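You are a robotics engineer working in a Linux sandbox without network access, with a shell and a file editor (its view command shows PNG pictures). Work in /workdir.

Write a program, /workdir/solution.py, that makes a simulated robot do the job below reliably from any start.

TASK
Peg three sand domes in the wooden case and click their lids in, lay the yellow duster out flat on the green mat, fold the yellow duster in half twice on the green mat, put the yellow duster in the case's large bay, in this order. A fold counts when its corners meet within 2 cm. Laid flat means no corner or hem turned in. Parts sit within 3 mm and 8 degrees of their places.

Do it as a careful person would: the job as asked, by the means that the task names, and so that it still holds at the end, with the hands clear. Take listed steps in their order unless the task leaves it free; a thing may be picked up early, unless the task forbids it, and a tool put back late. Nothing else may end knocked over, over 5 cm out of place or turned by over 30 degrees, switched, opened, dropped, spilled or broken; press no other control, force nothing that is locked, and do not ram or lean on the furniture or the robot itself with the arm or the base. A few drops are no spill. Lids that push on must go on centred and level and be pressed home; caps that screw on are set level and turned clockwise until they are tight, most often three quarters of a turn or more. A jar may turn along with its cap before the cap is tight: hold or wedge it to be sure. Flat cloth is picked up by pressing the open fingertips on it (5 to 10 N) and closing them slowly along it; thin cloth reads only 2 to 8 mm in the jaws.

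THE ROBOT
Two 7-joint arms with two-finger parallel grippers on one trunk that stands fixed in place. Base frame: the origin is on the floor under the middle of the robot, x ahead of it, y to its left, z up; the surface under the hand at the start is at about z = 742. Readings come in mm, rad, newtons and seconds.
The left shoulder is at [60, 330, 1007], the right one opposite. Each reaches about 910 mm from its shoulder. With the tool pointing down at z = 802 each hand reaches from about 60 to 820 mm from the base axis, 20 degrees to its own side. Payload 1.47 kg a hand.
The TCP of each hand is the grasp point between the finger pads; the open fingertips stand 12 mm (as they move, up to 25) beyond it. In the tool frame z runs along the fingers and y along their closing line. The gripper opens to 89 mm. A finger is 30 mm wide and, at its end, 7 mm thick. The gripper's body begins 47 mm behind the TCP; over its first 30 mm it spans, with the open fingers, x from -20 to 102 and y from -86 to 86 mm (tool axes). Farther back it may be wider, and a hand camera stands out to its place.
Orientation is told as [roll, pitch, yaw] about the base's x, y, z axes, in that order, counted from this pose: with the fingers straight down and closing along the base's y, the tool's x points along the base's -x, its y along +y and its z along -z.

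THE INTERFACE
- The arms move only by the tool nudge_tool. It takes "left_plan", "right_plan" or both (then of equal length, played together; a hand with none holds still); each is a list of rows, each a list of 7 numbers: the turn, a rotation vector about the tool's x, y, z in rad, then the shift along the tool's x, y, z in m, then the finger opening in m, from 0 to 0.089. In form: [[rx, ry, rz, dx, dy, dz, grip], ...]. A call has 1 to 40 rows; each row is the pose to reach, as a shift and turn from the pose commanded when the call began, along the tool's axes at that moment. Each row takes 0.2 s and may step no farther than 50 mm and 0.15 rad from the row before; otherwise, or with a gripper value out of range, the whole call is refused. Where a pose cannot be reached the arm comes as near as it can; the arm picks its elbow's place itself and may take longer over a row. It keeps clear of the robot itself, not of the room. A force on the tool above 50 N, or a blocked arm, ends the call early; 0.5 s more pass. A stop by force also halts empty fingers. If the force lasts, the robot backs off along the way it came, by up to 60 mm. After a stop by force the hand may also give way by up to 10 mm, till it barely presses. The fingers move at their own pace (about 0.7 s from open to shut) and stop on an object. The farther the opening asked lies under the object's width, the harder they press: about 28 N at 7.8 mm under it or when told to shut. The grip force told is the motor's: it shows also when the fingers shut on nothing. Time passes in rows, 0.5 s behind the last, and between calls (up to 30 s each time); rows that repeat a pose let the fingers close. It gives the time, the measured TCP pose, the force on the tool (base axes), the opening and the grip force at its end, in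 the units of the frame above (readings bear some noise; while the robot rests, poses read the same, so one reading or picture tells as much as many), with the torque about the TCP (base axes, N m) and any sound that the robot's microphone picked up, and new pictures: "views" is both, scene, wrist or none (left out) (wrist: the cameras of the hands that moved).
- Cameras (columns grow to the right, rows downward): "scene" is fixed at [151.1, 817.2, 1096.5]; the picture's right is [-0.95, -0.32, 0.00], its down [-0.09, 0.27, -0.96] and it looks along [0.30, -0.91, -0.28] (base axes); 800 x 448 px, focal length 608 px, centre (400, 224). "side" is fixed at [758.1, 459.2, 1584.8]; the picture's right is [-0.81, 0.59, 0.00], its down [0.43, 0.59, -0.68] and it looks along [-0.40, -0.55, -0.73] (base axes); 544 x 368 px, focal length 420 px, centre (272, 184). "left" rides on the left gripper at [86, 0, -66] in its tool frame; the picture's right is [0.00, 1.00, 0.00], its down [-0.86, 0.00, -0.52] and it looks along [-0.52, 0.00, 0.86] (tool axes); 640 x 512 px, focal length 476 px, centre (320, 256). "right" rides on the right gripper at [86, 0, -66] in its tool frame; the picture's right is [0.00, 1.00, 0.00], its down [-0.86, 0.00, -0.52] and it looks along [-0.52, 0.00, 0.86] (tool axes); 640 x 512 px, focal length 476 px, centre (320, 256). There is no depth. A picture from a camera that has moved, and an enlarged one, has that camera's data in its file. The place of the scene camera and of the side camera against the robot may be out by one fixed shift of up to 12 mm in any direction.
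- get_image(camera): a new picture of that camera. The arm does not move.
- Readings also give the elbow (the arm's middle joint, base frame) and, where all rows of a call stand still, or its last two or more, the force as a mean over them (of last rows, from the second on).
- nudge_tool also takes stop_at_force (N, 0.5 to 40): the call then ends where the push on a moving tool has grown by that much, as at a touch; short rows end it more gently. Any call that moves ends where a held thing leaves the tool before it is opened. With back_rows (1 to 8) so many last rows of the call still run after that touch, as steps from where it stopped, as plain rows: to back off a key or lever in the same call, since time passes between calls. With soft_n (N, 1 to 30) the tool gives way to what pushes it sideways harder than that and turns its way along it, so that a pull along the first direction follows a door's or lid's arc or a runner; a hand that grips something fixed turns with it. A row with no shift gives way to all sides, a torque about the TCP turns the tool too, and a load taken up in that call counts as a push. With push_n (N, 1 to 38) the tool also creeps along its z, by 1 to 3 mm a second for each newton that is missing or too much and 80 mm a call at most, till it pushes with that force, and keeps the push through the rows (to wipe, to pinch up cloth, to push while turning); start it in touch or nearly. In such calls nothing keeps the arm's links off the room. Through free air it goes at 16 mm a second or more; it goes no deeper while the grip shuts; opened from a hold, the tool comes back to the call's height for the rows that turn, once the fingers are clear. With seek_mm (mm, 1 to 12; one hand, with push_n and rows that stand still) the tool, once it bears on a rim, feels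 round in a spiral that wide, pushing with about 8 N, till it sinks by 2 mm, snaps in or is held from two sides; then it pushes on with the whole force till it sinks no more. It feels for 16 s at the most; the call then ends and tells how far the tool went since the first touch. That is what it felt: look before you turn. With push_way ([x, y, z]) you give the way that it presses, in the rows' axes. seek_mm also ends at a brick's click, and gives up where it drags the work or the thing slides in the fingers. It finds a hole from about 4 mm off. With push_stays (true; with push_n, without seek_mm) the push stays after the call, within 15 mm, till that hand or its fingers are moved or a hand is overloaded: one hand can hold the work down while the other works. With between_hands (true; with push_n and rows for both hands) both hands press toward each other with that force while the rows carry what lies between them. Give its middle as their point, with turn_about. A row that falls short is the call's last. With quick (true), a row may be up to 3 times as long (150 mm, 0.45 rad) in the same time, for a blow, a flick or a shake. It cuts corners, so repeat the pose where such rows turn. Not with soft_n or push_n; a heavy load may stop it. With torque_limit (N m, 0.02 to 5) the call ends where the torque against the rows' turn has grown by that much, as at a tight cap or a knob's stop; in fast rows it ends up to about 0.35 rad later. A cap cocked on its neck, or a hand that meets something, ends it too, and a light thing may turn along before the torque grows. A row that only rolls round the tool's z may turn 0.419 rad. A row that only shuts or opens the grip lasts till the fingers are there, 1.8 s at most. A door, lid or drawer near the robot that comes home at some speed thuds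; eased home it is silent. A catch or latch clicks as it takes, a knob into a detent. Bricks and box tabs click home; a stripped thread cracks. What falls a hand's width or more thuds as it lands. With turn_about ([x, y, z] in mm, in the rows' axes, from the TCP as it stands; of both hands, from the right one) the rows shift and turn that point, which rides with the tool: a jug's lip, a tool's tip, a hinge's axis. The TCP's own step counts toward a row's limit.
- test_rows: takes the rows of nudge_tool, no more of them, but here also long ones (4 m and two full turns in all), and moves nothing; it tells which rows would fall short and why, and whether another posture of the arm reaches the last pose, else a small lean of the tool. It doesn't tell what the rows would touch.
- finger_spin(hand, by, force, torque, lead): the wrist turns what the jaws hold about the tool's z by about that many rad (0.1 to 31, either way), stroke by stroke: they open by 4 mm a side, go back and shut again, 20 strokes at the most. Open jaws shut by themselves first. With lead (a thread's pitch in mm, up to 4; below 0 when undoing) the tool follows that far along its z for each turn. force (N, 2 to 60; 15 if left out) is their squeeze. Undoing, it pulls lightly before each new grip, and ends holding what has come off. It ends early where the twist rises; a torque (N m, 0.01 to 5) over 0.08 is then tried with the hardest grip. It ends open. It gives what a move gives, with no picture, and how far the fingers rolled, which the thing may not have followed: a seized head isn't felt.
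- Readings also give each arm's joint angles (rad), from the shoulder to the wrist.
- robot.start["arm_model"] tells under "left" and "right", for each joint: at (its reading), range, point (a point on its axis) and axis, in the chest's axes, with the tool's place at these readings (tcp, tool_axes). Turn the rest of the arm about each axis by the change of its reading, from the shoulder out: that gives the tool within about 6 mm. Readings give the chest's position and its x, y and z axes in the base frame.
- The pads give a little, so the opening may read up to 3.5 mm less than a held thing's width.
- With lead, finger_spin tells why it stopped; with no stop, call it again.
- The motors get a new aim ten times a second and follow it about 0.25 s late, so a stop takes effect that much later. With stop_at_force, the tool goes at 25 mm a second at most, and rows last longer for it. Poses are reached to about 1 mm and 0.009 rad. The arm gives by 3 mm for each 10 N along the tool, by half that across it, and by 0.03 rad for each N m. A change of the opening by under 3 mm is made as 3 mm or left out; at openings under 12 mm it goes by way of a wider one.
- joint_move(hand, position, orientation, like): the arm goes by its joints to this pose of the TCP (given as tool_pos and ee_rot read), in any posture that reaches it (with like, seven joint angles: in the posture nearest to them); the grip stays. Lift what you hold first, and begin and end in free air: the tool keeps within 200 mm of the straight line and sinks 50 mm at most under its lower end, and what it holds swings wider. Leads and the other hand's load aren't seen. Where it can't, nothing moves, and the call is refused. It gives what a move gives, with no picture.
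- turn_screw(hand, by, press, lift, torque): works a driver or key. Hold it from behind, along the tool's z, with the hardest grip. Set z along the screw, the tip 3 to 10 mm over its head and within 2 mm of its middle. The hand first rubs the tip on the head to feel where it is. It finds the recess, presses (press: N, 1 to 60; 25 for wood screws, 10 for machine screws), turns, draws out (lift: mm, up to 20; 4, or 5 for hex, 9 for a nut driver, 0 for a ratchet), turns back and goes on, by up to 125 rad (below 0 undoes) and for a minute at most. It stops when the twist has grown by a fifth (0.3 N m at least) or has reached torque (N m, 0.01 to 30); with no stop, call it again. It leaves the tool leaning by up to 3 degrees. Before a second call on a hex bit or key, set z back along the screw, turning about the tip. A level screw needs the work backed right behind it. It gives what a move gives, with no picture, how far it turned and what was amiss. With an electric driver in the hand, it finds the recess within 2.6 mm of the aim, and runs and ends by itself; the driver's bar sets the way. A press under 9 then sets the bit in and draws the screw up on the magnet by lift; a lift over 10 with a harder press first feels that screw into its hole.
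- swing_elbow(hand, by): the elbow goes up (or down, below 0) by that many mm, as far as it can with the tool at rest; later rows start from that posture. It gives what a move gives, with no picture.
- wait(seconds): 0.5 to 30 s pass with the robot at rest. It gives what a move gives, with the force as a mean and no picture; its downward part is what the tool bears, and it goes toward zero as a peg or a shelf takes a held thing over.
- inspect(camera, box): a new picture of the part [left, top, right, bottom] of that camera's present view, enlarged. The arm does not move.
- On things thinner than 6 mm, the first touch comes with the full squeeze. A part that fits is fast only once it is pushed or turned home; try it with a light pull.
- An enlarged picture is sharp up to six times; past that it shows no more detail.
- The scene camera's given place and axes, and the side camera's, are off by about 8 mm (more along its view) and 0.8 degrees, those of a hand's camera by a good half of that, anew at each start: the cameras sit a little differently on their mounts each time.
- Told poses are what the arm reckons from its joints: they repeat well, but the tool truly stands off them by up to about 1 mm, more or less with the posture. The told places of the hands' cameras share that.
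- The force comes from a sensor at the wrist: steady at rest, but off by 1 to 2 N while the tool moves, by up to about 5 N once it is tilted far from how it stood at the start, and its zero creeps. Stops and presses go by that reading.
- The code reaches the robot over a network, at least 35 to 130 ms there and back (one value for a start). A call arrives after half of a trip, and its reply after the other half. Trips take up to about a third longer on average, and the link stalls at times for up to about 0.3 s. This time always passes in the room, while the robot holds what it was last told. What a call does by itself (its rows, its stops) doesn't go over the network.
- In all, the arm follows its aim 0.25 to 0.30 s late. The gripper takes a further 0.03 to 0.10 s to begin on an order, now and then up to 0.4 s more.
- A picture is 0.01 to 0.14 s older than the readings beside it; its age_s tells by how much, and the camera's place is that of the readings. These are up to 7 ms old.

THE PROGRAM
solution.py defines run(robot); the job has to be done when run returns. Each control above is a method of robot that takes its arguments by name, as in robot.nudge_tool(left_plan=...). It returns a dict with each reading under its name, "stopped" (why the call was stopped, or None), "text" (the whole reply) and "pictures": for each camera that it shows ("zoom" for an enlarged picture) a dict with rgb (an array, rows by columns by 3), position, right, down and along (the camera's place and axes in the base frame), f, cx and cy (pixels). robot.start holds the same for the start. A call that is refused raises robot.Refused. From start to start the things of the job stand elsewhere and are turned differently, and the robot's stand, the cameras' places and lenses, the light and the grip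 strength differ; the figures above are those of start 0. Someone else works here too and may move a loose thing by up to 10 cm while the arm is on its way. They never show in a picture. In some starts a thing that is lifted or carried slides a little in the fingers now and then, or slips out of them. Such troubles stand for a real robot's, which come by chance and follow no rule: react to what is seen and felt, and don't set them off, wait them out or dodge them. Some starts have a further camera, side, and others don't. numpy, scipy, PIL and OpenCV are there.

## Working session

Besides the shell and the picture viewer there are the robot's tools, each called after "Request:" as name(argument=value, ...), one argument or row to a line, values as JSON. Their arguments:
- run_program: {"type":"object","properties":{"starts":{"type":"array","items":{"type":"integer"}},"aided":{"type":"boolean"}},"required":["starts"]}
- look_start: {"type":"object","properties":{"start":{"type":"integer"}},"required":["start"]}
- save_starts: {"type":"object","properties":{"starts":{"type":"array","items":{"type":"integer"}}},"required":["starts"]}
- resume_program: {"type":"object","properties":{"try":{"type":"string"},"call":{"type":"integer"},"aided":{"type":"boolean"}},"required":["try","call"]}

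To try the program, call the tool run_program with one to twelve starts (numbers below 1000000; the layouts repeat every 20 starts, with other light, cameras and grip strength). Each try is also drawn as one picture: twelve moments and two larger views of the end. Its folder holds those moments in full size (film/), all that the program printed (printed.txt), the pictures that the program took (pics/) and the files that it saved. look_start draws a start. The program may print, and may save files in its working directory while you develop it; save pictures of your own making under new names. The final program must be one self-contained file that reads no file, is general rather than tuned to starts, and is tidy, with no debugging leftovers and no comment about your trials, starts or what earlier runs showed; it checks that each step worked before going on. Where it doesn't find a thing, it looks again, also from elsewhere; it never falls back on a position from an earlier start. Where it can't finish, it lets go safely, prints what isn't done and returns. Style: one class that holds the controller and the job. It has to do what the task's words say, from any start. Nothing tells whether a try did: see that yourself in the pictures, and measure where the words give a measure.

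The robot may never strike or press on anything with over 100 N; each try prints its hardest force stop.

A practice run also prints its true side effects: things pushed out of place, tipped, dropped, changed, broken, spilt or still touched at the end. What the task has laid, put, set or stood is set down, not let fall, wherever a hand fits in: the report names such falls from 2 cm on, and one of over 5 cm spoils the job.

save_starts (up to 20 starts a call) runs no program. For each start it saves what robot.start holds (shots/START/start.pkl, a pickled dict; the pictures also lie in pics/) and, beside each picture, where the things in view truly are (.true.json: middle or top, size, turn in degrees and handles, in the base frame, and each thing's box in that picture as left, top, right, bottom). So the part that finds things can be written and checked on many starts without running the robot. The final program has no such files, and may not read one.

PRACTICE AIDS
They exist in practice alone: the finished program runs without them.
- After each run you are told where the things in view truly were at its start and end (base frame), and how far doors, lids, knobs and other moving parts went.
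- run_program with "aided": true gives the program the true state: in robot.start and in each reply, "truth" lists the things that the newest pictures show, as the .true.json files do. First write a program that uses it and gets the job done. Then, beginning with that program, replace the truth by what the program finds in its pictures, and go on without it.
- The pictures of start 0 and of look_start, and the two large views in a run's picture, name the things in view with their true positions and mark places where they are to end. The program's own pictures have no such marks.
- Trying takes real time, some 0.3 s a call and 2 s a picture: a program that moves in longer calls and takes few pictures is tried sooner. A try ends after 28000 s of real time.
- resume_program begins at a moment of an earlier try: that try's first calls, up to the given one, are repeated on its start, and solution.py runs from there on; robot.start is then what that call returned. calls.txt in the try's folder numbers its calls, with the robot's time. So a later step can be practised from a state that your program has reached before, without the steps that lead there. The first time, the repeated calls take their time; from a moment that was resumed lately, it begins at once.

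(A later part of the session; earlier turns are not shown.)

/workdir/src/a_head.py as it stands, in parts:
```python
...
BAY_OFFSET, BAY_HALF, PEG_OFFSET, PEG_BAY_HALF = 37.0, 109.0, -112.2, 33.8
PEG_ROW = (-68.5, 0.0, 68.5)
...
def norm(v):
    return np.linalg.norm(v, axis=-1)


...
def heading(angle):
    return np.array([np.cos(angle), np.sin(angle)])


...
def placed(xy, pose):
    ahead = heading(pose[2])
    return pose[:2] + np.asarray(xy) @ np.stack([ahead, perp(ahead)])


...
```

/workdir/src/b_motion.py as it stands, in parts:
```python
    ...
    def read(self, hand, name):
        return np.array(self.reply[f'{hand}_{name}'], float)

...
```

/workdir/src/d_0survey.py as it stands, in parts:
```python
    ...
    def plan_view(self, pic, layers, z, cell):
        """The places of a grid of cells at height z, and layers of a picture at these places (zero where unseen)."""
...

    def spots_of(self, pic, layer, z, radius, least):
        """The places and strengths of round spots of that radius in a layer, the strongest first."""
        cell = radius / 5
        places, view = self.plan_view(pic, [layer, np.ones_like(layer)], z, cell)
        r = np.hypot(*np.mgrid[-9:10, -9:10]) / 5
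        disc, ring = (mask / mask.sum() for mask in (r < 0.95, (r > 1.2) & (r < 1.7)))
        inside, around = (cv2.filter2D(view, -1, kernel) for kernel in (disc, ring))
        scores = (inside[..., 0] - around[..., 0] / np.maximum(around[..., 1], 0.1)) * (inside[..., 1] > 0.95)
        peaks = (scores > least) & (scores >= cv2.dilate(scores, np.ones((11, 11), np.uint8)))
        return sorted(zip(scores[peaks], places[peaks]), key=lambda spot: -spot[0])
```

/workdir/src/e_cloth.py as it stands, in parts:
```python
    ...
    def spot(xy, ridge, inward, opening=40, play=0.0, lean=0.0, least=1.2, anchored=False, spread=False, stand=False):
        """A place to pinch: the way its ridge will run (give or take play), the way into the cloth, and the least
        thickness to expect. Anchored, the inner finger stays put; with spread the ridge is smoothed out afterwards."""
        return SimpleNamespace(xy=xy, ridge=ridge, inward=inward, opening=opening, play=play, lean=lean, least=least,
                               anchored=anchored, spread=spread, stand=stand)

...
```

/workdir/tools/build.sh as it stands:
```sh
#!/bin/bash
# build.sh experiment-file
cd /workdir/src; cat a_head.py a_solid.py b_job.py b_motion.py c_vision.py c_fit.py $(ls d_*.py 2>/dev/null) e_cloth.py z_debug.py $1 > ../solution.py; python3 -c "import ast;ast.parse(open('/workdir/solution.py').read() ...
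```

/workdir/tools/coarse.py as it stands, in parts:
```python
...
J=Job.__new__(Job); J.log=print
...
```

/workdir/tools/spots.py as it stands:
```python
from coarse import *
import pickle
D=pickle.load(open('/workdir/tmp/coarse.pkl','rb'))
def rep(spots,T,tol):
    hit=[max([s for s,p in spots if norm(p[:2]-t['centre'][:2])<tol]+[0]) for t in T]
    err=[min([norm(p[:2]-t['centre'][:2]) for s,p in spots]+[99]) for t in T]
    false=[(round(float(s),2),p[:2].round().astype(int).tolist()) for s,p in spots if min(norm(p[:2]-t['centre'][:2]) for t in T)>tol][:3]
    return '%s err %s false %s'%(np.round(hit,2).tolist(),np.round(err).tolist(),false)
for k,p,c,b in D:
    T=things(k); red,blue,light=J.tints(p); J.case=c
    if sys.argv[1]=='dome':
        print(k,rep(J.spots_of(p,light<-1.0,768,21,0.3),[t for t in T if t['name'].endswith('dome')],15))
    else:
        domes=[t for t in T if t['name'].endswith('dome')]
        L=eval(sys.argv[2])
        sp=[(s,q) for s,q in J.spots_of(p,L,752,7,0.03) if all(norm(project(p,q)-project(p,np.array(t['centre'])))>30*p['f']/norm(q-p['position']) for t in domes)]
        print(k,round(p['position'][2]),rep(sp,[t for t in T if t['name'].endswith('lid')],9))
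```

```bash
cd /workdir && python3 - <<'E'
s=open('src/d_0survey.py').read()
a=s.index("    def spots_of(")
s=s[:a]+'''    def spots_of(self, pic, layer, z, inner, outer, least):
        """The places on the mat, with their strengths, round which a layer is higher at the inner radius than at
        each outer one, on nearly all sides; the strongest first."""
        places, view = self.plan_view(pic, [layer, np.ones_like(layer)], z, 1.0)
        view = cv2.GaussianBlur(view, (0, 0), 0.25 * min(abs(inner - r) for r in outer))
        rings = [np.stack([np.roll(view, np.round(r * heading(a)).astype(int), (0, 1)) for a in np.arange(12) * np.pi / 6])
                 for r in (inner, *outer)]
        steps = np.sort(rings[0][..., 0] - np.max([ring[..., 0] for ring in rings[1:]], 0), 0)
        scores = steps[1:5].mean(0) * (rings[0][..., 1].min(0) > 0.95) * (places[..., 0] > self.mat[0])
        peaks = (scores > least) & (scores >= cv2.dilate(scores, np.ones((17, 17), np.uint8)))
        return sorted(zip(scores[peaks].tolist(), places[peaks]), key=lambda spot: -spot[0])
'''
open('src/d_0survey.py','w').write(s)
s=open('tools/spots.py').read()
s=s.replace("J.case=c","J.case=c; J.mat=c[:2]-[190,0]")
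s=s.replace("J.spots_of(p,light<-1.0,768,21,0.3)","J.spots_of(p,eval(sys.argv[2]),785,7.3,(2,12),0.05)").replace("J.spots_of(p,L,752,7,0.03)","J.spots_of(p,L,752,3,(11,),0.03)")
s=s.replace("for t in domes)]","for t in domes) and norm(placed([[PEG_OFFSET,y] for y in PEG_ROW],c)-q[:2]).min()>16]")
open('tools/spots.py','w').write(s)
E
tools/build.sh x_survey.py; time python3 tools/spots.py dome "np.clip(light,-2,0.3)"; python3 tools/spots.py lid "np.clip(blue+0.3,0,0.35)/0.35*(light>0.1)*(red>0.25)*(red<0.7)"
```

```text
0 [1.15, 1.2, 1.18] err [0.0, 0.0, 0.0] false []
1 [0.73, 1.33, 1.26] err [6.0, 2.0, 2.0] false []
11 [0.89, 1.11, 0.94] err [3.0, 1.0, 1.0] false []
12 [0.19, 1.33, 1.09] err [4.0, 3.0, 7.0] false []
13 [1.2, 1.15, 1.0] err [3.0, 3.0, 2.0] false []
16 [0.58, 0.43, 0.56] err [6.0, 8.0, 6.0] false []
17 [1.25, 1.26, 1.1] err [4.0, 4.0, 4.0] false []
19 [1.07, 1.24, 0.78] err [3.0, 4.0, 6.0] false []
2 [0.35, 1.4, 0.52] err [1.0, 3.0, 2.0] false []
3 [1.04, 1.08, 0.5] err [6.0, 6.0, 5.0] false []
4 [0.46, 1.42, 1.04] err [3.0, 1.0, 6.0] false []
9 [0.0, 0.63, 1.37] err [99.0, 2.0, 1.0] false []
0 [1.2, 1.23, 1.17] err [1.0, 2.0, 1.0] false []
0 [1.39, 1.35, 1.31] err [1.0, 1.0, 1.0] false []
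11 [0.78, 0.91, 0.84] err [5.0, 1.0, 2.0] false []
11 [0.73, 1.32, 1.22] err [4.0, 2.0, 1.0] false []
13 [1.16, 1.21, 0.97] err [0.0, 0.0, 0.0] false []
13 [1.16, 1.23, 1.07] err [0.0, 0.0, 0.0] false []
16 [0.49, 0.3, 0.44] err [3.0, 6.0, 6.0] false []
16 [0.38, 0.52, 0.35] err [4.0, 5.0, 5.0] false []
17 [1.3, 1.29, 1.12] err [0.0, 0.0, 0.0] false []
17 [1.2, 1.21, 1.18] err [1.0, 0.0, 0.0] false []
19 [1.11, 1.32, 0.61] err [1.0, 3.0, 7.0] false []
19 [1.38, 1.35, 0.26] err [1.0, 2.0, 7.0] false []
2 [0.25, 1.35, 0.29] err [4.0, 0.0, 5.0] false []
2 [0.35, 1.36, 0.3] err [5.0, 1.0, 6.0] false []
6 [0.62, 0.9, 1.11] err [4.0, 5.0, 1.0] false []
6 [0.58, 0.66, 1.22] err [3.0, 4.0, 2.0] false []
9 [0.37, 0.4, 1.37] err [5.0, 4.0, 1.0] false []
9 [0.25, 0.58, 1.27] err [5.0, 4.0, 1.0] false []
0 1303 [0.34, 0.86, 0.34] err [1.0, 1.0, 1.0] false [(0.24, [201, 350]), (0.24, [286, 296]), (0.19, [316, 295])]
1 1300 [0.3, 0.33, 0.92] err [3.0, 2.0, 2.0] false [(0.19, [359, 302]), (0.15, [200, 377]), (0.14, [442, 218])]
11 1314 [0.27, 0.92, 0.39] err [2.0, 0.0, 1.0] false [(0.24, [455, 472]), (0.17, [570, 467]), (0.11, [447, 372])]
12 1298 [0.4, 0.33, 0.42] err [2.0, 1.0, 5.0] false [(0.41, [202, 366]), (0.3, [202, 331]), (0.3, [202, 348])]
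13 1299 [0.58, 0.73, 0.91] err [3.0, 5.0, 3.0] false [(0.13, [526, 303]), (0.13, [486, 126]), (0.12, [550, 130])]
16 1296 [0.7, 0.78, 0.4] err [5.0, 6.0, 6.0] false [(0.18, [549, 404]), (0.14, [596, 241]), (0.11, [561, 267])]
17 1292 [0.86, 0.36, 0.85] err [5.0, 6.0, 4.0] false [(0.23, [429, 303]), (0.22, [548, 298]), (0.21, [534, 303])]
19 1295 [0.31, 0.35, 0.54] err [3.0, 5.0, 1.0] false [(0.32, [222, 297]), (0.24, [223, 257]), (0.18, [302, 304])]
2 1304 [0.47, 0.87, 0.31] err [1.0, 3.0, 2.0] false [(0.22, [202, 287]), (0.2, [499, 190]), (0.18, [202, 302])]
3 1299 [0.31, 0.31, 0.9] err [6.0, 5.0, 7.0] false [(0.45, [475, 293]), (0.2, [206, 340]), (0.14, [286, 360])]
4 1311 [0.31, 0.82, 0.3] err [0.0, 2.0, 0.0] false [(0.36, [202, 363]), (0.26, [202, 345]), (0.24, [201, 307])]
9 1301 [0.84, 0.34, 0.31] err [2.0, 1.0, 2.0] false [(0.31, [201, 348]), (0.28, [201, 321]), (0.25, [450, 298])]
0 1302 [0.35, 0.86, 0.32] err [2.0, 2.0, 1.0] false [(0.31, [284, 295]), (0.25, [200, 325]), (0.18, [200, 294])]
0 1102 [0.36, 0.78, 0.32] err [1.0, 2.0, 2.0] false [(0.31, [285, 295]), (0.22, [278, 249]), (0.1, [276, 196])]
11 1313 [0.28, 0.93, 0.4] err [3.0, 2.0, 2.0] false [(0.26, [454, 473]), (0.21, [534, 469]), (0.14, [574, 468])]
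11 1114 [0.28, 0.91, 0.27] err [2.0, 3.0, 2.0] false [(0.21, [455, 474]), (0.09, [448, 374]), (0.08, [639, 363])]
13 1299 [0.58, 0.72, 0.92] err [2.0, 3.0, 0.0] false [(0.14, [596, 92]), (0.14, [518, 134]), (0.13, [571, 133])]
13 1099 [0.61, 0.7, 0.91] err [1.0, 3.0, 0.0] false [(0.12, [361, 251]), (0.1, [390, 201]), (0.09, [527, 300])]
16 1296 [0.7, 0.77, 0.43] err [2.0, 3.0, 5.0] false [(0.16, [550, 402]), (0.13, [489, 265]), (0.12, [596, 233])]
16 1095 [0.54, 0.8, 0.52] err [3.0, 3.0, 5.0] false [(0.18, [550, 402]), (0.09, [553, 227]), (0.08, [497, 191])]
17 1292 [0.86, 0.33, 0.86] err [1.0, 2.0, 2.0] false [(0.14, [553, 125]), (0.13, [366, 203]), (0.13, [361, 300])]
17 1092 [0.79, 0.36, 0.84] err [0.0, 1.0, 1.0] false [(0.19, [365, 201]), (0.13, [361, 300]), (0.09, [428, 199])]
19 1294 [0.33, 0.35, 0.53] err [2.0, 4.0, 3.0] false [(0.34, [226, 301]), (0.22, [226, 259]), (0.18, [297, 303])]
19 1094 [0.28, 0.29, 0.64] err [1.0, 2.0, 3.0] false [(0.32, [225, 297]), (0.2, [413, 295]), (0.18, [227, 245])]
2 1304 [0.38, 0.88, 0.3] err [4.0, 1.0, 2.0] false [(0.34, [200, 307]), (0.18, [200, 265]), (0.16, [453, 211])]
2 1104 [0.35, 0.91, 0.29] err [4.0, 1.0, 1.0] false [(0.2, [201, 424]), (0.17, [200, 447]), (0.14, [200, 396])]
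6 1304 [0.46, 0.28, 0.27] err [2.0, 1.0, 2.0] false [(0.24, [251, 504]), (0.18, [309, 249]), (0.17, [251, 478])]
6 1104 [0.52, 0.29, 0.29] err [3.0, 1.0, 3.0] false [(0.34, [495, 250]), (0.16, [311, 154]), (0.16, [308, 249])]
9 1301 [0.84, 0.32, 0.33] err [1.0, 1.0, 2.0] false [(0.3, [200, 226]), (0.28, [200, 330]), (0.25, [448, 302])]
9 1100 [0.7, 0.31, 0.31] err [2.0, 1.0, 1.0] false [(0.28, [449, 301]), (0.18, [200, 446]), (0.16, [201, 425])]
real	0m10.875s
user	0m8.839s
sys	0m2.440s
```

```bash
cd /workdir && python3 - <<'E'
s=open('src/d_0survey.py').read()
a=s.index("    def spots_of(")
s=s[:a]+'''    def spots_of(self, pic, layer, z, inner, outer, least):
        """The places on the mat round which a layer is higher at the inner radius than at the outer, on most sides;
        with their strengths, the strongest first."""
        places, view = self.plan_view(pic, [layer, np.ones_like(layer)], z, 1.0)
        view = cv2.GaussianBlur(view, (0, 0), 1.8)
        inside, around = (np.stack([np.roll(view, np.round(r * heading(a)).astype(int), (0, 1)) for a in np.arange(12) * np.pi / 6])
                          for r in (inner, outer))
        steps = np.sort(inside[..., 0] - around[..., 0], 0)
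        scores = steps[1:6].mean(0) * (inside[..., 1].min(0) > 0.95) * (places[..., 0] > self.mat[0] + 8)
        peaks = (scores > least) & (scores >= cv2.dilate(scores, np.ones((21, 21), np.uint8)))
        return sorted(zip(scores[peaks].tolist(), places[peaks]), key=lambda spot: -spot[0])
'''
open('src/d_0survey.py','w').write(s)
s=open('tools/spots.py').read()
s=s.replace("785,7.3,(2,12),0.05","785,4,14,0.05").replace("752,3,(11,),0.03","752,2,11,0.05")
open('tools/spots.py','w').write(s)
E
tools/build.sh x_survey.py; time python3 tools/spots.py dome "cv2.morphologyEx(np.clip(light,-1.7,-0.7),cv2.MORPH_CLOSE,np.ones((int(8*476/(p['position'][2]-785))+3,)*2))+1.7"; python3 tools/spots.py lid "cv2.morphologyEx((np.clip(blue+0.3,0,0.35)/0.35*(light>0.1)*(red>0.25)*(red<0.7)).astype(np.float32),cv2.MORPH_OPEN,np.ones((5,5)))"
```

```text
0 [0, 0, 0] err [99, 99, 99] false [(0.22, [216, -6]), (0.19, [286, 0]), (0.19, [287, 127])]
1 [0.07, 0.0, 0.0] err [5.0, 87.0, 99.0] false [(0.22, [215, -9]), (0.16, [286, 129]), (0.16, [257, 528])]
11 [0, 0, 0] err [99.0, 82.0, 22.0] false [(0.16, [648, 535]), (0.16, [795, -14]), (0.16, [795, 371])]
12 [0.33, 0.0, 0.06] err [8.0, 85.0, 6.0] false [(0.22, [217, -3]), (0.2, [785, 369]), (0.2, [255, 531])]
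13 [0, 0, 0] err [99.0, 89.0, 99.0] false [(0.19, [379, 1]), (0.16, [379, 65]), (0.16, [645, 524])]
16 [0, 0, 0] err [99, 99, 99] false [(0.16, [775, 361]), (0.16, [777, -10]), (0.13, [381, 98])]
17 [0, 0, 0] err [78.0, 99.0, 99.0] false [(0.21, [385, 2]), (0.2, [384, 66]), (0.18, [386, 130])]
19 [0, 0, 0] err [89.0, 99.0, 99.0] false [(0.23, [640, 516]), (0.22, [214, -17]), (0.22, [284, 127])]
2 [0.28, 0.0, 0.0] err [4.0, 99.0, 99.0] false [(0.23, [251, 391]), (0.23, [288, 90]), (0.22, [218, -11])]
3 [0, 0, 0] err [94.0, 99.0, 99.0] false [(0.21, [219, -11]), (0.16, [290, 90]), (0.16, [647, 524])]
4 [0.07, 0.0, 0.0] err [2.0, 99.0, 99.0] false [(0.22, [215, -14]), (0.22, [287, 126]), (0.21, [285, 62])]
9 [0.31, 0.0, 0.0] err [5.0, 99.0, 99.0] false [(0.22, [216, -3]), (0.18, [287, 92]), (0.17, [286, 156])]
0 [0, 0, 0] err [99, 99, 99] false [(0.22, [211, -56]), (0.19, [285, 124]), (0.18, [284, -3])]
0 [0, 0, 0] err [99, 99, 99] false [(0.24, [287, 126]), (0.22, [218, 333]), (0.2, [222, 101])]
11 [0.0, 0.0, 0.17] err [99.0, 68.0, 4.0] false [(0.38, [617, 439]), (0.16, [626, 489]), (0.16, [771, -60])]
11 [0, 0, 0] err [83.0, 99.0, 99.0] false [(0.32, [437, 281]), (0.21, [377, 511]), (0.18, [377, 269])]
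13 [0, 0, 0] err [99.0, 94.0, 99.0] false [(0.19, [380, -4]), (0.16, [379, 60]), (0.16, [625, 473])]
13 [0.08, 0.0, 0.05] err [5.0, 70.0, 6.0] false [(0.24, [312, 112]), (0.16, [386, 127]), (0.16, [346, 105])]
16 [0.06, 0.0, 0.0] err [1.0, 99.0, 91.0] false [(0.16, [614, 466]), (0.16, [755, 309]), (0.16, [757, -61])]
16 [0.08, 0.0, 0.0] err [2.0, 99.0, 99.0] false [(0.21, [322, 213]), (0.18, [388, 229]), (0.16, [347, 209])]
17 [0, 0, 0] err [85.0, 99.0, 99.0] false [(0.24, [380, -4]), (0.21, [379, 60]), (0.2, [381, 124])]
17 [0, 0, 0] err [81.0, 99.0, 99.0] false [(0.21, [314, 110]), (0.16, [402, 419]), (0.16, [619, 22])]
19 [0, 0, 0] err [99, 99, 99] false [(0.24, [621, 469]), (0.23, [214, -63]), (0.23, [286, 125])]
19 [0, 0, 0] err [85.0, 99.0, 99.0] false [(0.2, [263, 434]), (0.18, [283, 129]), (0.17, [208, 348])]
2 [0, 0, 0] err [24.0, 99.0, 99.0] false [(0.22, [285, 91]), (0.21, [212, -57]), (0.21, [286, 219])]
2 [0.07, 0.0, 0.0] err [2.0, 92.0, 99.0] false [(0.27, [289, 160]), (0.26, [287, 226]), (0.2, [221, 206])]
6 [0, 0, 0] err [99, 99, 99] false [(0.31, [332, -48]), (0.24, [332, 13]), (0.22, [333, 76])]
6 [0.0, 0.06, 0.0] err [99.0, 2.0, 80.0] false [(0.18, [338, -30]), (0.16, [566, -28]), (0.16, [336, 77])]
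9 [0.13, 0.0, 0.0] err [9.0, 99.0, 99.0] false [(0.22, [212, -52]), (0.19, [286, 219]), (0.18, [285, 91])]
9 [0, 0, 0] err [58.0, 99.0, 99.0] false [(0.24, [221, 206]), (0.24, [287, 227]), (0.16, [293, 531])]
0 1303 [0.35, 0.87, 0.35] err [1.0, 1.0, 1.0] false [(0.29, [285, 294]), (0.17, [276, 197]), (0.17, [465, 186])]
1 1300 [0.31, 0.33, 0.95] err [3.0, 3.0, 2.0] false [(0.27, [359, 302]), (0.18, [257, 299]), (0.16, [446, 298])]
11 1314 [0.28, 0.95, 0.51] err [2.0, 0.0, 1.0] false [(0.38, [640, 453]), (0.3, [455, 472]), (0.19, [448, 371])]
12 1298 [0.45, 0.34, 0.51] err [1.0, 1.0, 4.0] false [(0.21, [499, 188]), (0.21, [455, 220]), (0.18, [476, 221])]
13 1299 [0.66, 0.82, 0.95] err [3.0, 5.0, 3.0] false [(0.22, [526, 303]), (0.18, [359, 248]), (0.18, [525, 126])]
16 1296 [0.76, 0.86, 0.49] err [5.0, 6.0, 6.0] false [(0.25, [549, 404]), (0.19, [596, 241]), (0.17, [442, 138])]
17 1292 [0.89, 0.52, 0.9] err [5.0, 6.0, 4.0] false [(0.34, [429, 303]), (0.28, [548, 298]), (0.28, [534, 303])]
19 1295 [0.3, 0.34, 0.58] err [4.0, 5.0, 1.0] false [(0.43, [223, 298]), (0.32, [224, 257]), (0.3, [259, 302])]
2 1304 [0.5, 0.87, 0.3] err [1.0, 4.0, 1.0] false [(0.26, [498, 192]), (0.23, [498, 209]), (0.2, [451, 397])]
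3 1299 [0.35, 0.32, 0.91] err [9.0, 5.0, 7.0] false [(0.49, [475, 293]), (0.25, [436, 216]), (0.22, [500, 215])]
4 1311 [0.3, 0.83, 0.29] err [1.0, 2.0, 0.0] false [(0.22, [452, 295]), (0.18, [451, 198]), (0.12, [263, 205])]
9 1301 [0.86, 0.34, 0.29] err [2.0, 1.0, 1.0] false [(0.3, [449, 299]), (0.21, [497, 221]), (0.19, [454, 216])]
0 1302 [0.36, 0.89, 0.33] err [2.0, 2.0, 1.0] false [(0.38, [285, 295]), (0.15, [275, 197]), (0.14, [463, 186])]
0 1102 [0.38, 0.86, 0.35] err [1.0, 1.0, 2.0] false [(0.36, [284, 294]), (0.32, [278, 251]), (0.16, [276, 196])]
11 1313 [0.29, 0.97, 0.51] err [3.0, 1.0, 2.0] false [(0.34, [454, 473]), (0.3, [571, 468]), (0.2, [448, 372])]
11 1114 [0.3, 0.96, 0.39] err [3.0, 3.0, 2.0] false [(0.29, [455, 473]), (0.17, [639, 362]), (0.16, [449, 374])]
13 1299 [0.66, 0.81, 0.96] err [2.0, 3.0, 0.0] false [(0.23, [527, 301]), (0.21, [520, 136]), (0.19, [595, 93])]
13 1099 [0.69, 0.81, 0.95] err [1.0, 3.0, 0.0] false [(0.22, [361, 257]), (0.2, [527, 301]), (0.17, [390, 200])]
16 1296 [0.76, 0.84, 0.53] err [1.0, 2.0, 5.0] false [(0.22, [549, 401]), (0.18, [443, 101]), (0.17, [596, 233])]
16 1095 [0.49, 0.87, 0.62] err [5.0, 3.0, 4.0] false [(0.29, [550, 402]), (0.16, [388, 413]), (0.13, [366, 313])]
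17 1292 [0.89, 0.45, 0.9] err [1.0, 2.0, 2.0] false [(0.2, [360, 301]), (0.2, [360, 200]), (0.2, [522, 130])]
17 1092 [0.83, 0.5, 0.9] err [0.0, 1.0, 1.0] false [(0.24, [365, 201]), (0.21, [360, 300]), (0.17, [427, 199])]
19 1294 [0.33, 0.36, 0.57] err [2.0, 4.0, 3.0] false [(0.47, [227, 300]), (0.31, [298, 303]), (0.29, [226, 259])]
19 1094 [0.29, 0.31, 0.79] err [1.0, 2.0, 3.0] false [(0.39, [226, 298]), (0.28, [413, 295]), (0.27, [226, 244])]
2 1304 [0.0, 0.9, 0.3] err [27.0, 1.0, 2.0] false [(0.24, [496, 223]), (0.22, [452, 226]), (0.22, [452, 212])]
2 1104 [0.47, 0.95, 0.32] err [5.0, 1.0, 2.0] false [(0.19, [444, 402]), (0.18, [449, 300]), (0.16, [261, 302])]
6 1304 [0.49, 0.28, 0.29] err [3.0, 1.0, 2.0] false [(0.26, [308, 249]), (0.18, [311, 149]), (0.18, [502, 153])]
6 1104 [0.56, 0.31, 0.32] err [3.0, 1.0, 3.0] false [(0.39, [495, 250]), (0.24, [309, 249]), (0.23, [311, 153])]
9 1301 [0.86, 0.32, 0.34] err [1.0, 2.0, 2.0] false [(0.32, [449, 303]), (0.22, [432, 221]), (0.21, [496, 233])]
9 1100 [0.75, 0.32, 0.32] err [4.0, 1.0, 2.0] false [(0.35, [449, 301]), (0.16, [450, 400]), (0.14, [260, 301])]
real	0m9.296s
user	0m7.814s
sys	0m1.879s
```

```bash
cd /workdir && sed -i 's/steps\[1:6\]/steps[1:5]/; s/GaussianBlur(view, (0, 0), 1.8)/GaussianBlur(view, (0, 0), 2.0)/' src/d_0survey.py && sed -i 's/785,4,14,0.05/785,5,14.5,0.05/' tools/spots.py && tools/build.sh x_survey.py; time python3 tools/spots.py dome "np.clip(light+np.maximum(red,0)*0.7,-1.8,0.2)/2"
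```

```text
0 [0.32, 0.44, 0.64] err [3.0, 0.0, 0.0] false [(0.22, [288, 125]), (0.22, [287, 62]), (0.17, [287, -1])]
1 [0.31, 0.4, 0.59] err [3.0, 3.0, 2.0] false [(0.21, [286, 127]), (0.21, [286, 0]), (0.21, [285, 64])]
11 [0.28, 0.24, 0.27] err [4.0, 4.0, 4.0] false [(0.18, [431, 268]), (0.17, [630, 443]), (0.16, [431, 140])]
12 [0.27, 0.28, 0.38] err [9.0, 4.0, 7.0] false [(0.24, [289, 218]), (0.23, [289, 91]), (0.22, [289, 154])]
13 [0.55, 0.57, 0.47] err [3.0, 3.0, 2.0] false [(0.24, [380, 0]), (0.22, [380, 64]), (0.2, [381, 128])]
16 [0.23, 0.24, 0.23] err [4.0, 5.0, 2.0] false [(0.19, [382, 97]), (0.17, [383, 224]), (0.17, [382, 161])]
17 [0.58, 0.54, 0.42] err [4.0, 4.0, 4.0] false [(0.25, [386, 0]), (0.24, [386, 64]), (0.23, [386, 128])]
19 [0.33, 0.38, 0.33] err [1.0, 2.0, 3.0] false [(0.24, [284, 125]), (0.22, [284, -3]), (0.22, [283, 62])]
2 [0.36, 0.34, 0.18] err [2.0, 4.0, 3.0] false [(0.25, [288, 89]), (0.25, [288, 217]), (0.24, [288, 153])]
3 [0.34, 0.45, 0.25] err [8.0, 7.0, 8.0] false [(0.21, [291, 89]), (0.2, [291, 153]), (0.19, [292, 217])]
4 [0.29, 0.41, 0.44] err [1.0, 2.0, 4.0] false [(0.24, [287, 125]), (0.24, [286, -4]), (0.23, [286, 61])]
9 [0.38, 0.16, 0.48] err [4.0, 2.0, 2.0] false [(0.23, [287, 90]), (0.22, [288, 219]), (0.21, [287, 155])]
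0 [0.33, 0.46, 0.53] err [1.0, 1.0, 2.0] false [(0.23, [285, -4]), (0.22, [285, 123]), (0.21, [285, 59])]
0 [0.39, 0.41, 0.38] err [2.0, 3.0, 3.0] false [(0.27, [286, 126]), (0.18, [258, 282]), (0.15, [289, 283])]
11 [0.28, 0.21, 0.24] err [5.0, 4.0, 3.0] false [(0.22, [616, 433]), (0.16, [428, 267]), (0.15, [428, 202])]
11 [0.18, 0.43, 0.43] err [1.0, 1.0, 1.0] false [(0.3, [438, 281]), (0.13, [542, 346]), (0.1, [401, 275])]
13 [0.52, 0.6, 0.4] err [0.0, 0.0, 1.0] false [(0.24, [380, -6]), (0.21, [380, 59]), (0.2, [381, 123])]
13 [0.4, 0.5, 0.35] err [0.0, 1.0, 1.0] false [(0.23, [385, 127]), (0.1, [314, 189]), (0.09, [395, 204])]
16 [0.21, 0.18, 0.21] err [1.0, 1.0, 3.0] false [(0.19, [382, 218]), (0.19, [381, 90]), (0.17, [381, 155])]
16 [0.17, 0.23, 0.19] err [2.0, 1.0, 2.0] false [(0.24, [386, 229]), (0.14, [360, 316]), (0.13, [463, 285])]
17 [0.57, 0.43, 0.36] err [0.0, 1.0, 2.0] false [(0.26, [381, -5]), (0.24, [381, 58]), (0.23, [381, 123])]
17 [0.47, 0.38, 0.33] err [1.0, 2.0, 2.0] false [(0.22, [385, 127]), (0.13, [373, 207]), (0.11, [352, 283])]
19 [0.32, 0.39, 0.26] err [2.0, 1.0, 2.0] false [(0.24, [286, 124]), (0.22, [286, -4]), (0.22, [285, 60])]
19 [0.43, 0.42, 0.2] err [1.0, 2.0, 2.0] false [(0.22, [282, 130]), (0.21, [282, 68]), (0.2, [207, 241])]
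2 [0.14, 0.33, 0.16] err [3.0, 1.0, 1.0] false [(0.25, [286, 218]), (0.24, [285, 90]), (0.23, [285, 154])]
2 [0.15, 0.46, 0.21] err [3.0, 1.0, 2.0] false [(0.28, [286, 227]), (0.09, [251, 264]), (0.09, [249, 208])]
6 [0.33, 0.35, 0.53] err [1.0, 2.0, 1.0] false [(0.26, [333, 11]), (0.25, [334, 75]), (0.18, [334, -51])]
6 [0.21, 0.28, 0.34] err [4.0, 1.0, 1.0] false [(0.22, [335, 78]), (0.09, [300, 115]), (0.09, [487, 245])]
9 [0.27, 0.15, 0.36] err [5.0, 1.0, 0.0] false [(0.23, [286, 218]), (0.21, [285, 154]), (0.21, [286, 90])]
9 [0.11, 0.24, 0.44] err [1.0, 1.0, 1.0] false [(0.26, [285, 227]), (0.14, [252, 310]), (0.12, [436, 305])]
real	0m9.595s
user	0m7.853s
sys	0m2.161s
```

```bash
cd /workdir && sed -i 's/785,5,14.5,0.05/766,14,33,0.05/' tools/spots.py; time python3 tools/spots.py dome "(light+np.maximum(red-0.4,0)<-1.15)"
```

```text
0 [0.61, 0.73, 0.86] err [4.0, 2.0, 1.0] false [(0.06, [685, 373])]
1 [0.59, 0.75, 0.84] err [6.0, 4.0, 2.0] false []
11 [0.58, 0.42, 0.37] err [13.0, 5.0, 4.0] false [(0.62, [674, 393]), (0.29, [659, 449]), (0.29, [660, 438])]
12 [0.35, 0.68, 0.65] err [7.0, 1.0, 5.0] false [(0.06, [247, 458])]
13 [0.79, 0.8, 0.67] err [5.0, 4.0, 4.0] false []
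16 [0.8, 0.72, 0.78] err [10.0, 8.0, 9.0] false []
17 [0.89, 0.89, 0.78] err [2.0, 4.0, 6.0] false []
19 [0.65, 0.76, 0.57] err [8.0, 7.0, 5.0] false []
2 [0.0, 0.78, 0.0] err [17.0, 3.0, 16.0] false [(0.86, [270, 402]), (0.73, [418, 399]), (0.18, [221, 376])]
3 [0.48, 0.72, 0.0] err [2.0, 5.0, 18.0] false [(0.67, [468, 399]), (0.17, [717, 359]), (0.13, [222, 367])]
4 [0.88, 0.85, 0.74] err [13.0, 2.0, 5.0] false [(0.39, [681, 397]), (0.15, [227, 396]), (0.12, [663, 449])]
9 [0.0, 0.72, 0.86] err [15.0, 15.0, 1.0] false [(0.78, [259, 390])]
0 [0.61, 0.76, 0.81] err [4.0, 3.0, 1.0] false []
0 [0.81, 0.86, 0.78] err [4.0, 1.0, 3.0] false []
11 [0.63, 0.48, 0.4] err [10.0, 3.0, 11.0] false [(0.64, [653, 346]), (0.43, [639, 398])]
11 [0.81, 0.87, 0.79] err [11.0, 4.0, 6.0] false []
13 [0.75, 0.84, 0.6] err [4.0, 3.0, 4.0] false []
13 [0.76, 0.85, 0.71] err [6.0, 5.0, 6.0] false []
16 [0.92, 0.91, 0.89] err [12.0, 11.0, 10.0] false []
16 [0.92, 0.56, 0.79] err [13.0, 3.0, 11.0] false []
17 [0.91, 0.83, 0.72] err [2.0, 2.0, 3.0] false []
17 [0.89, 0.84, 0.82] err [4.0, 4.0, 4.0] false []
19 [0.65, 0.76, 0.67] err [6.0, 6.0, 10.0] false []
19 [0.87, 0.91, 0.84] err [5.0, 5.0, 11.0] false []
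2 [0.97, 0.73, 0.89] err [10.0, 4.0, 12.0] false []
2 [0.96, 0.93, 0.65] err [11.0, 3.0, 13.0] false []
6 [0.74, 0.52, 0.81] err [12.0, 4.0, 2.0] false [(0.72, [659, 348]), (0.42, [643, 402])]
6 [0.74, 0.49, 0.8] err [13.0, 11.0, 5.0] false []
9 [0.98, 0.87, 0.75] err [10.0, 13.0, 4.0] false []
9 [0.94, 0.58, 0.86] err [10.0, 14.0, 3.0] false []
real	0m9.640s
user	0m8.264s
sys	0m1.796s
```

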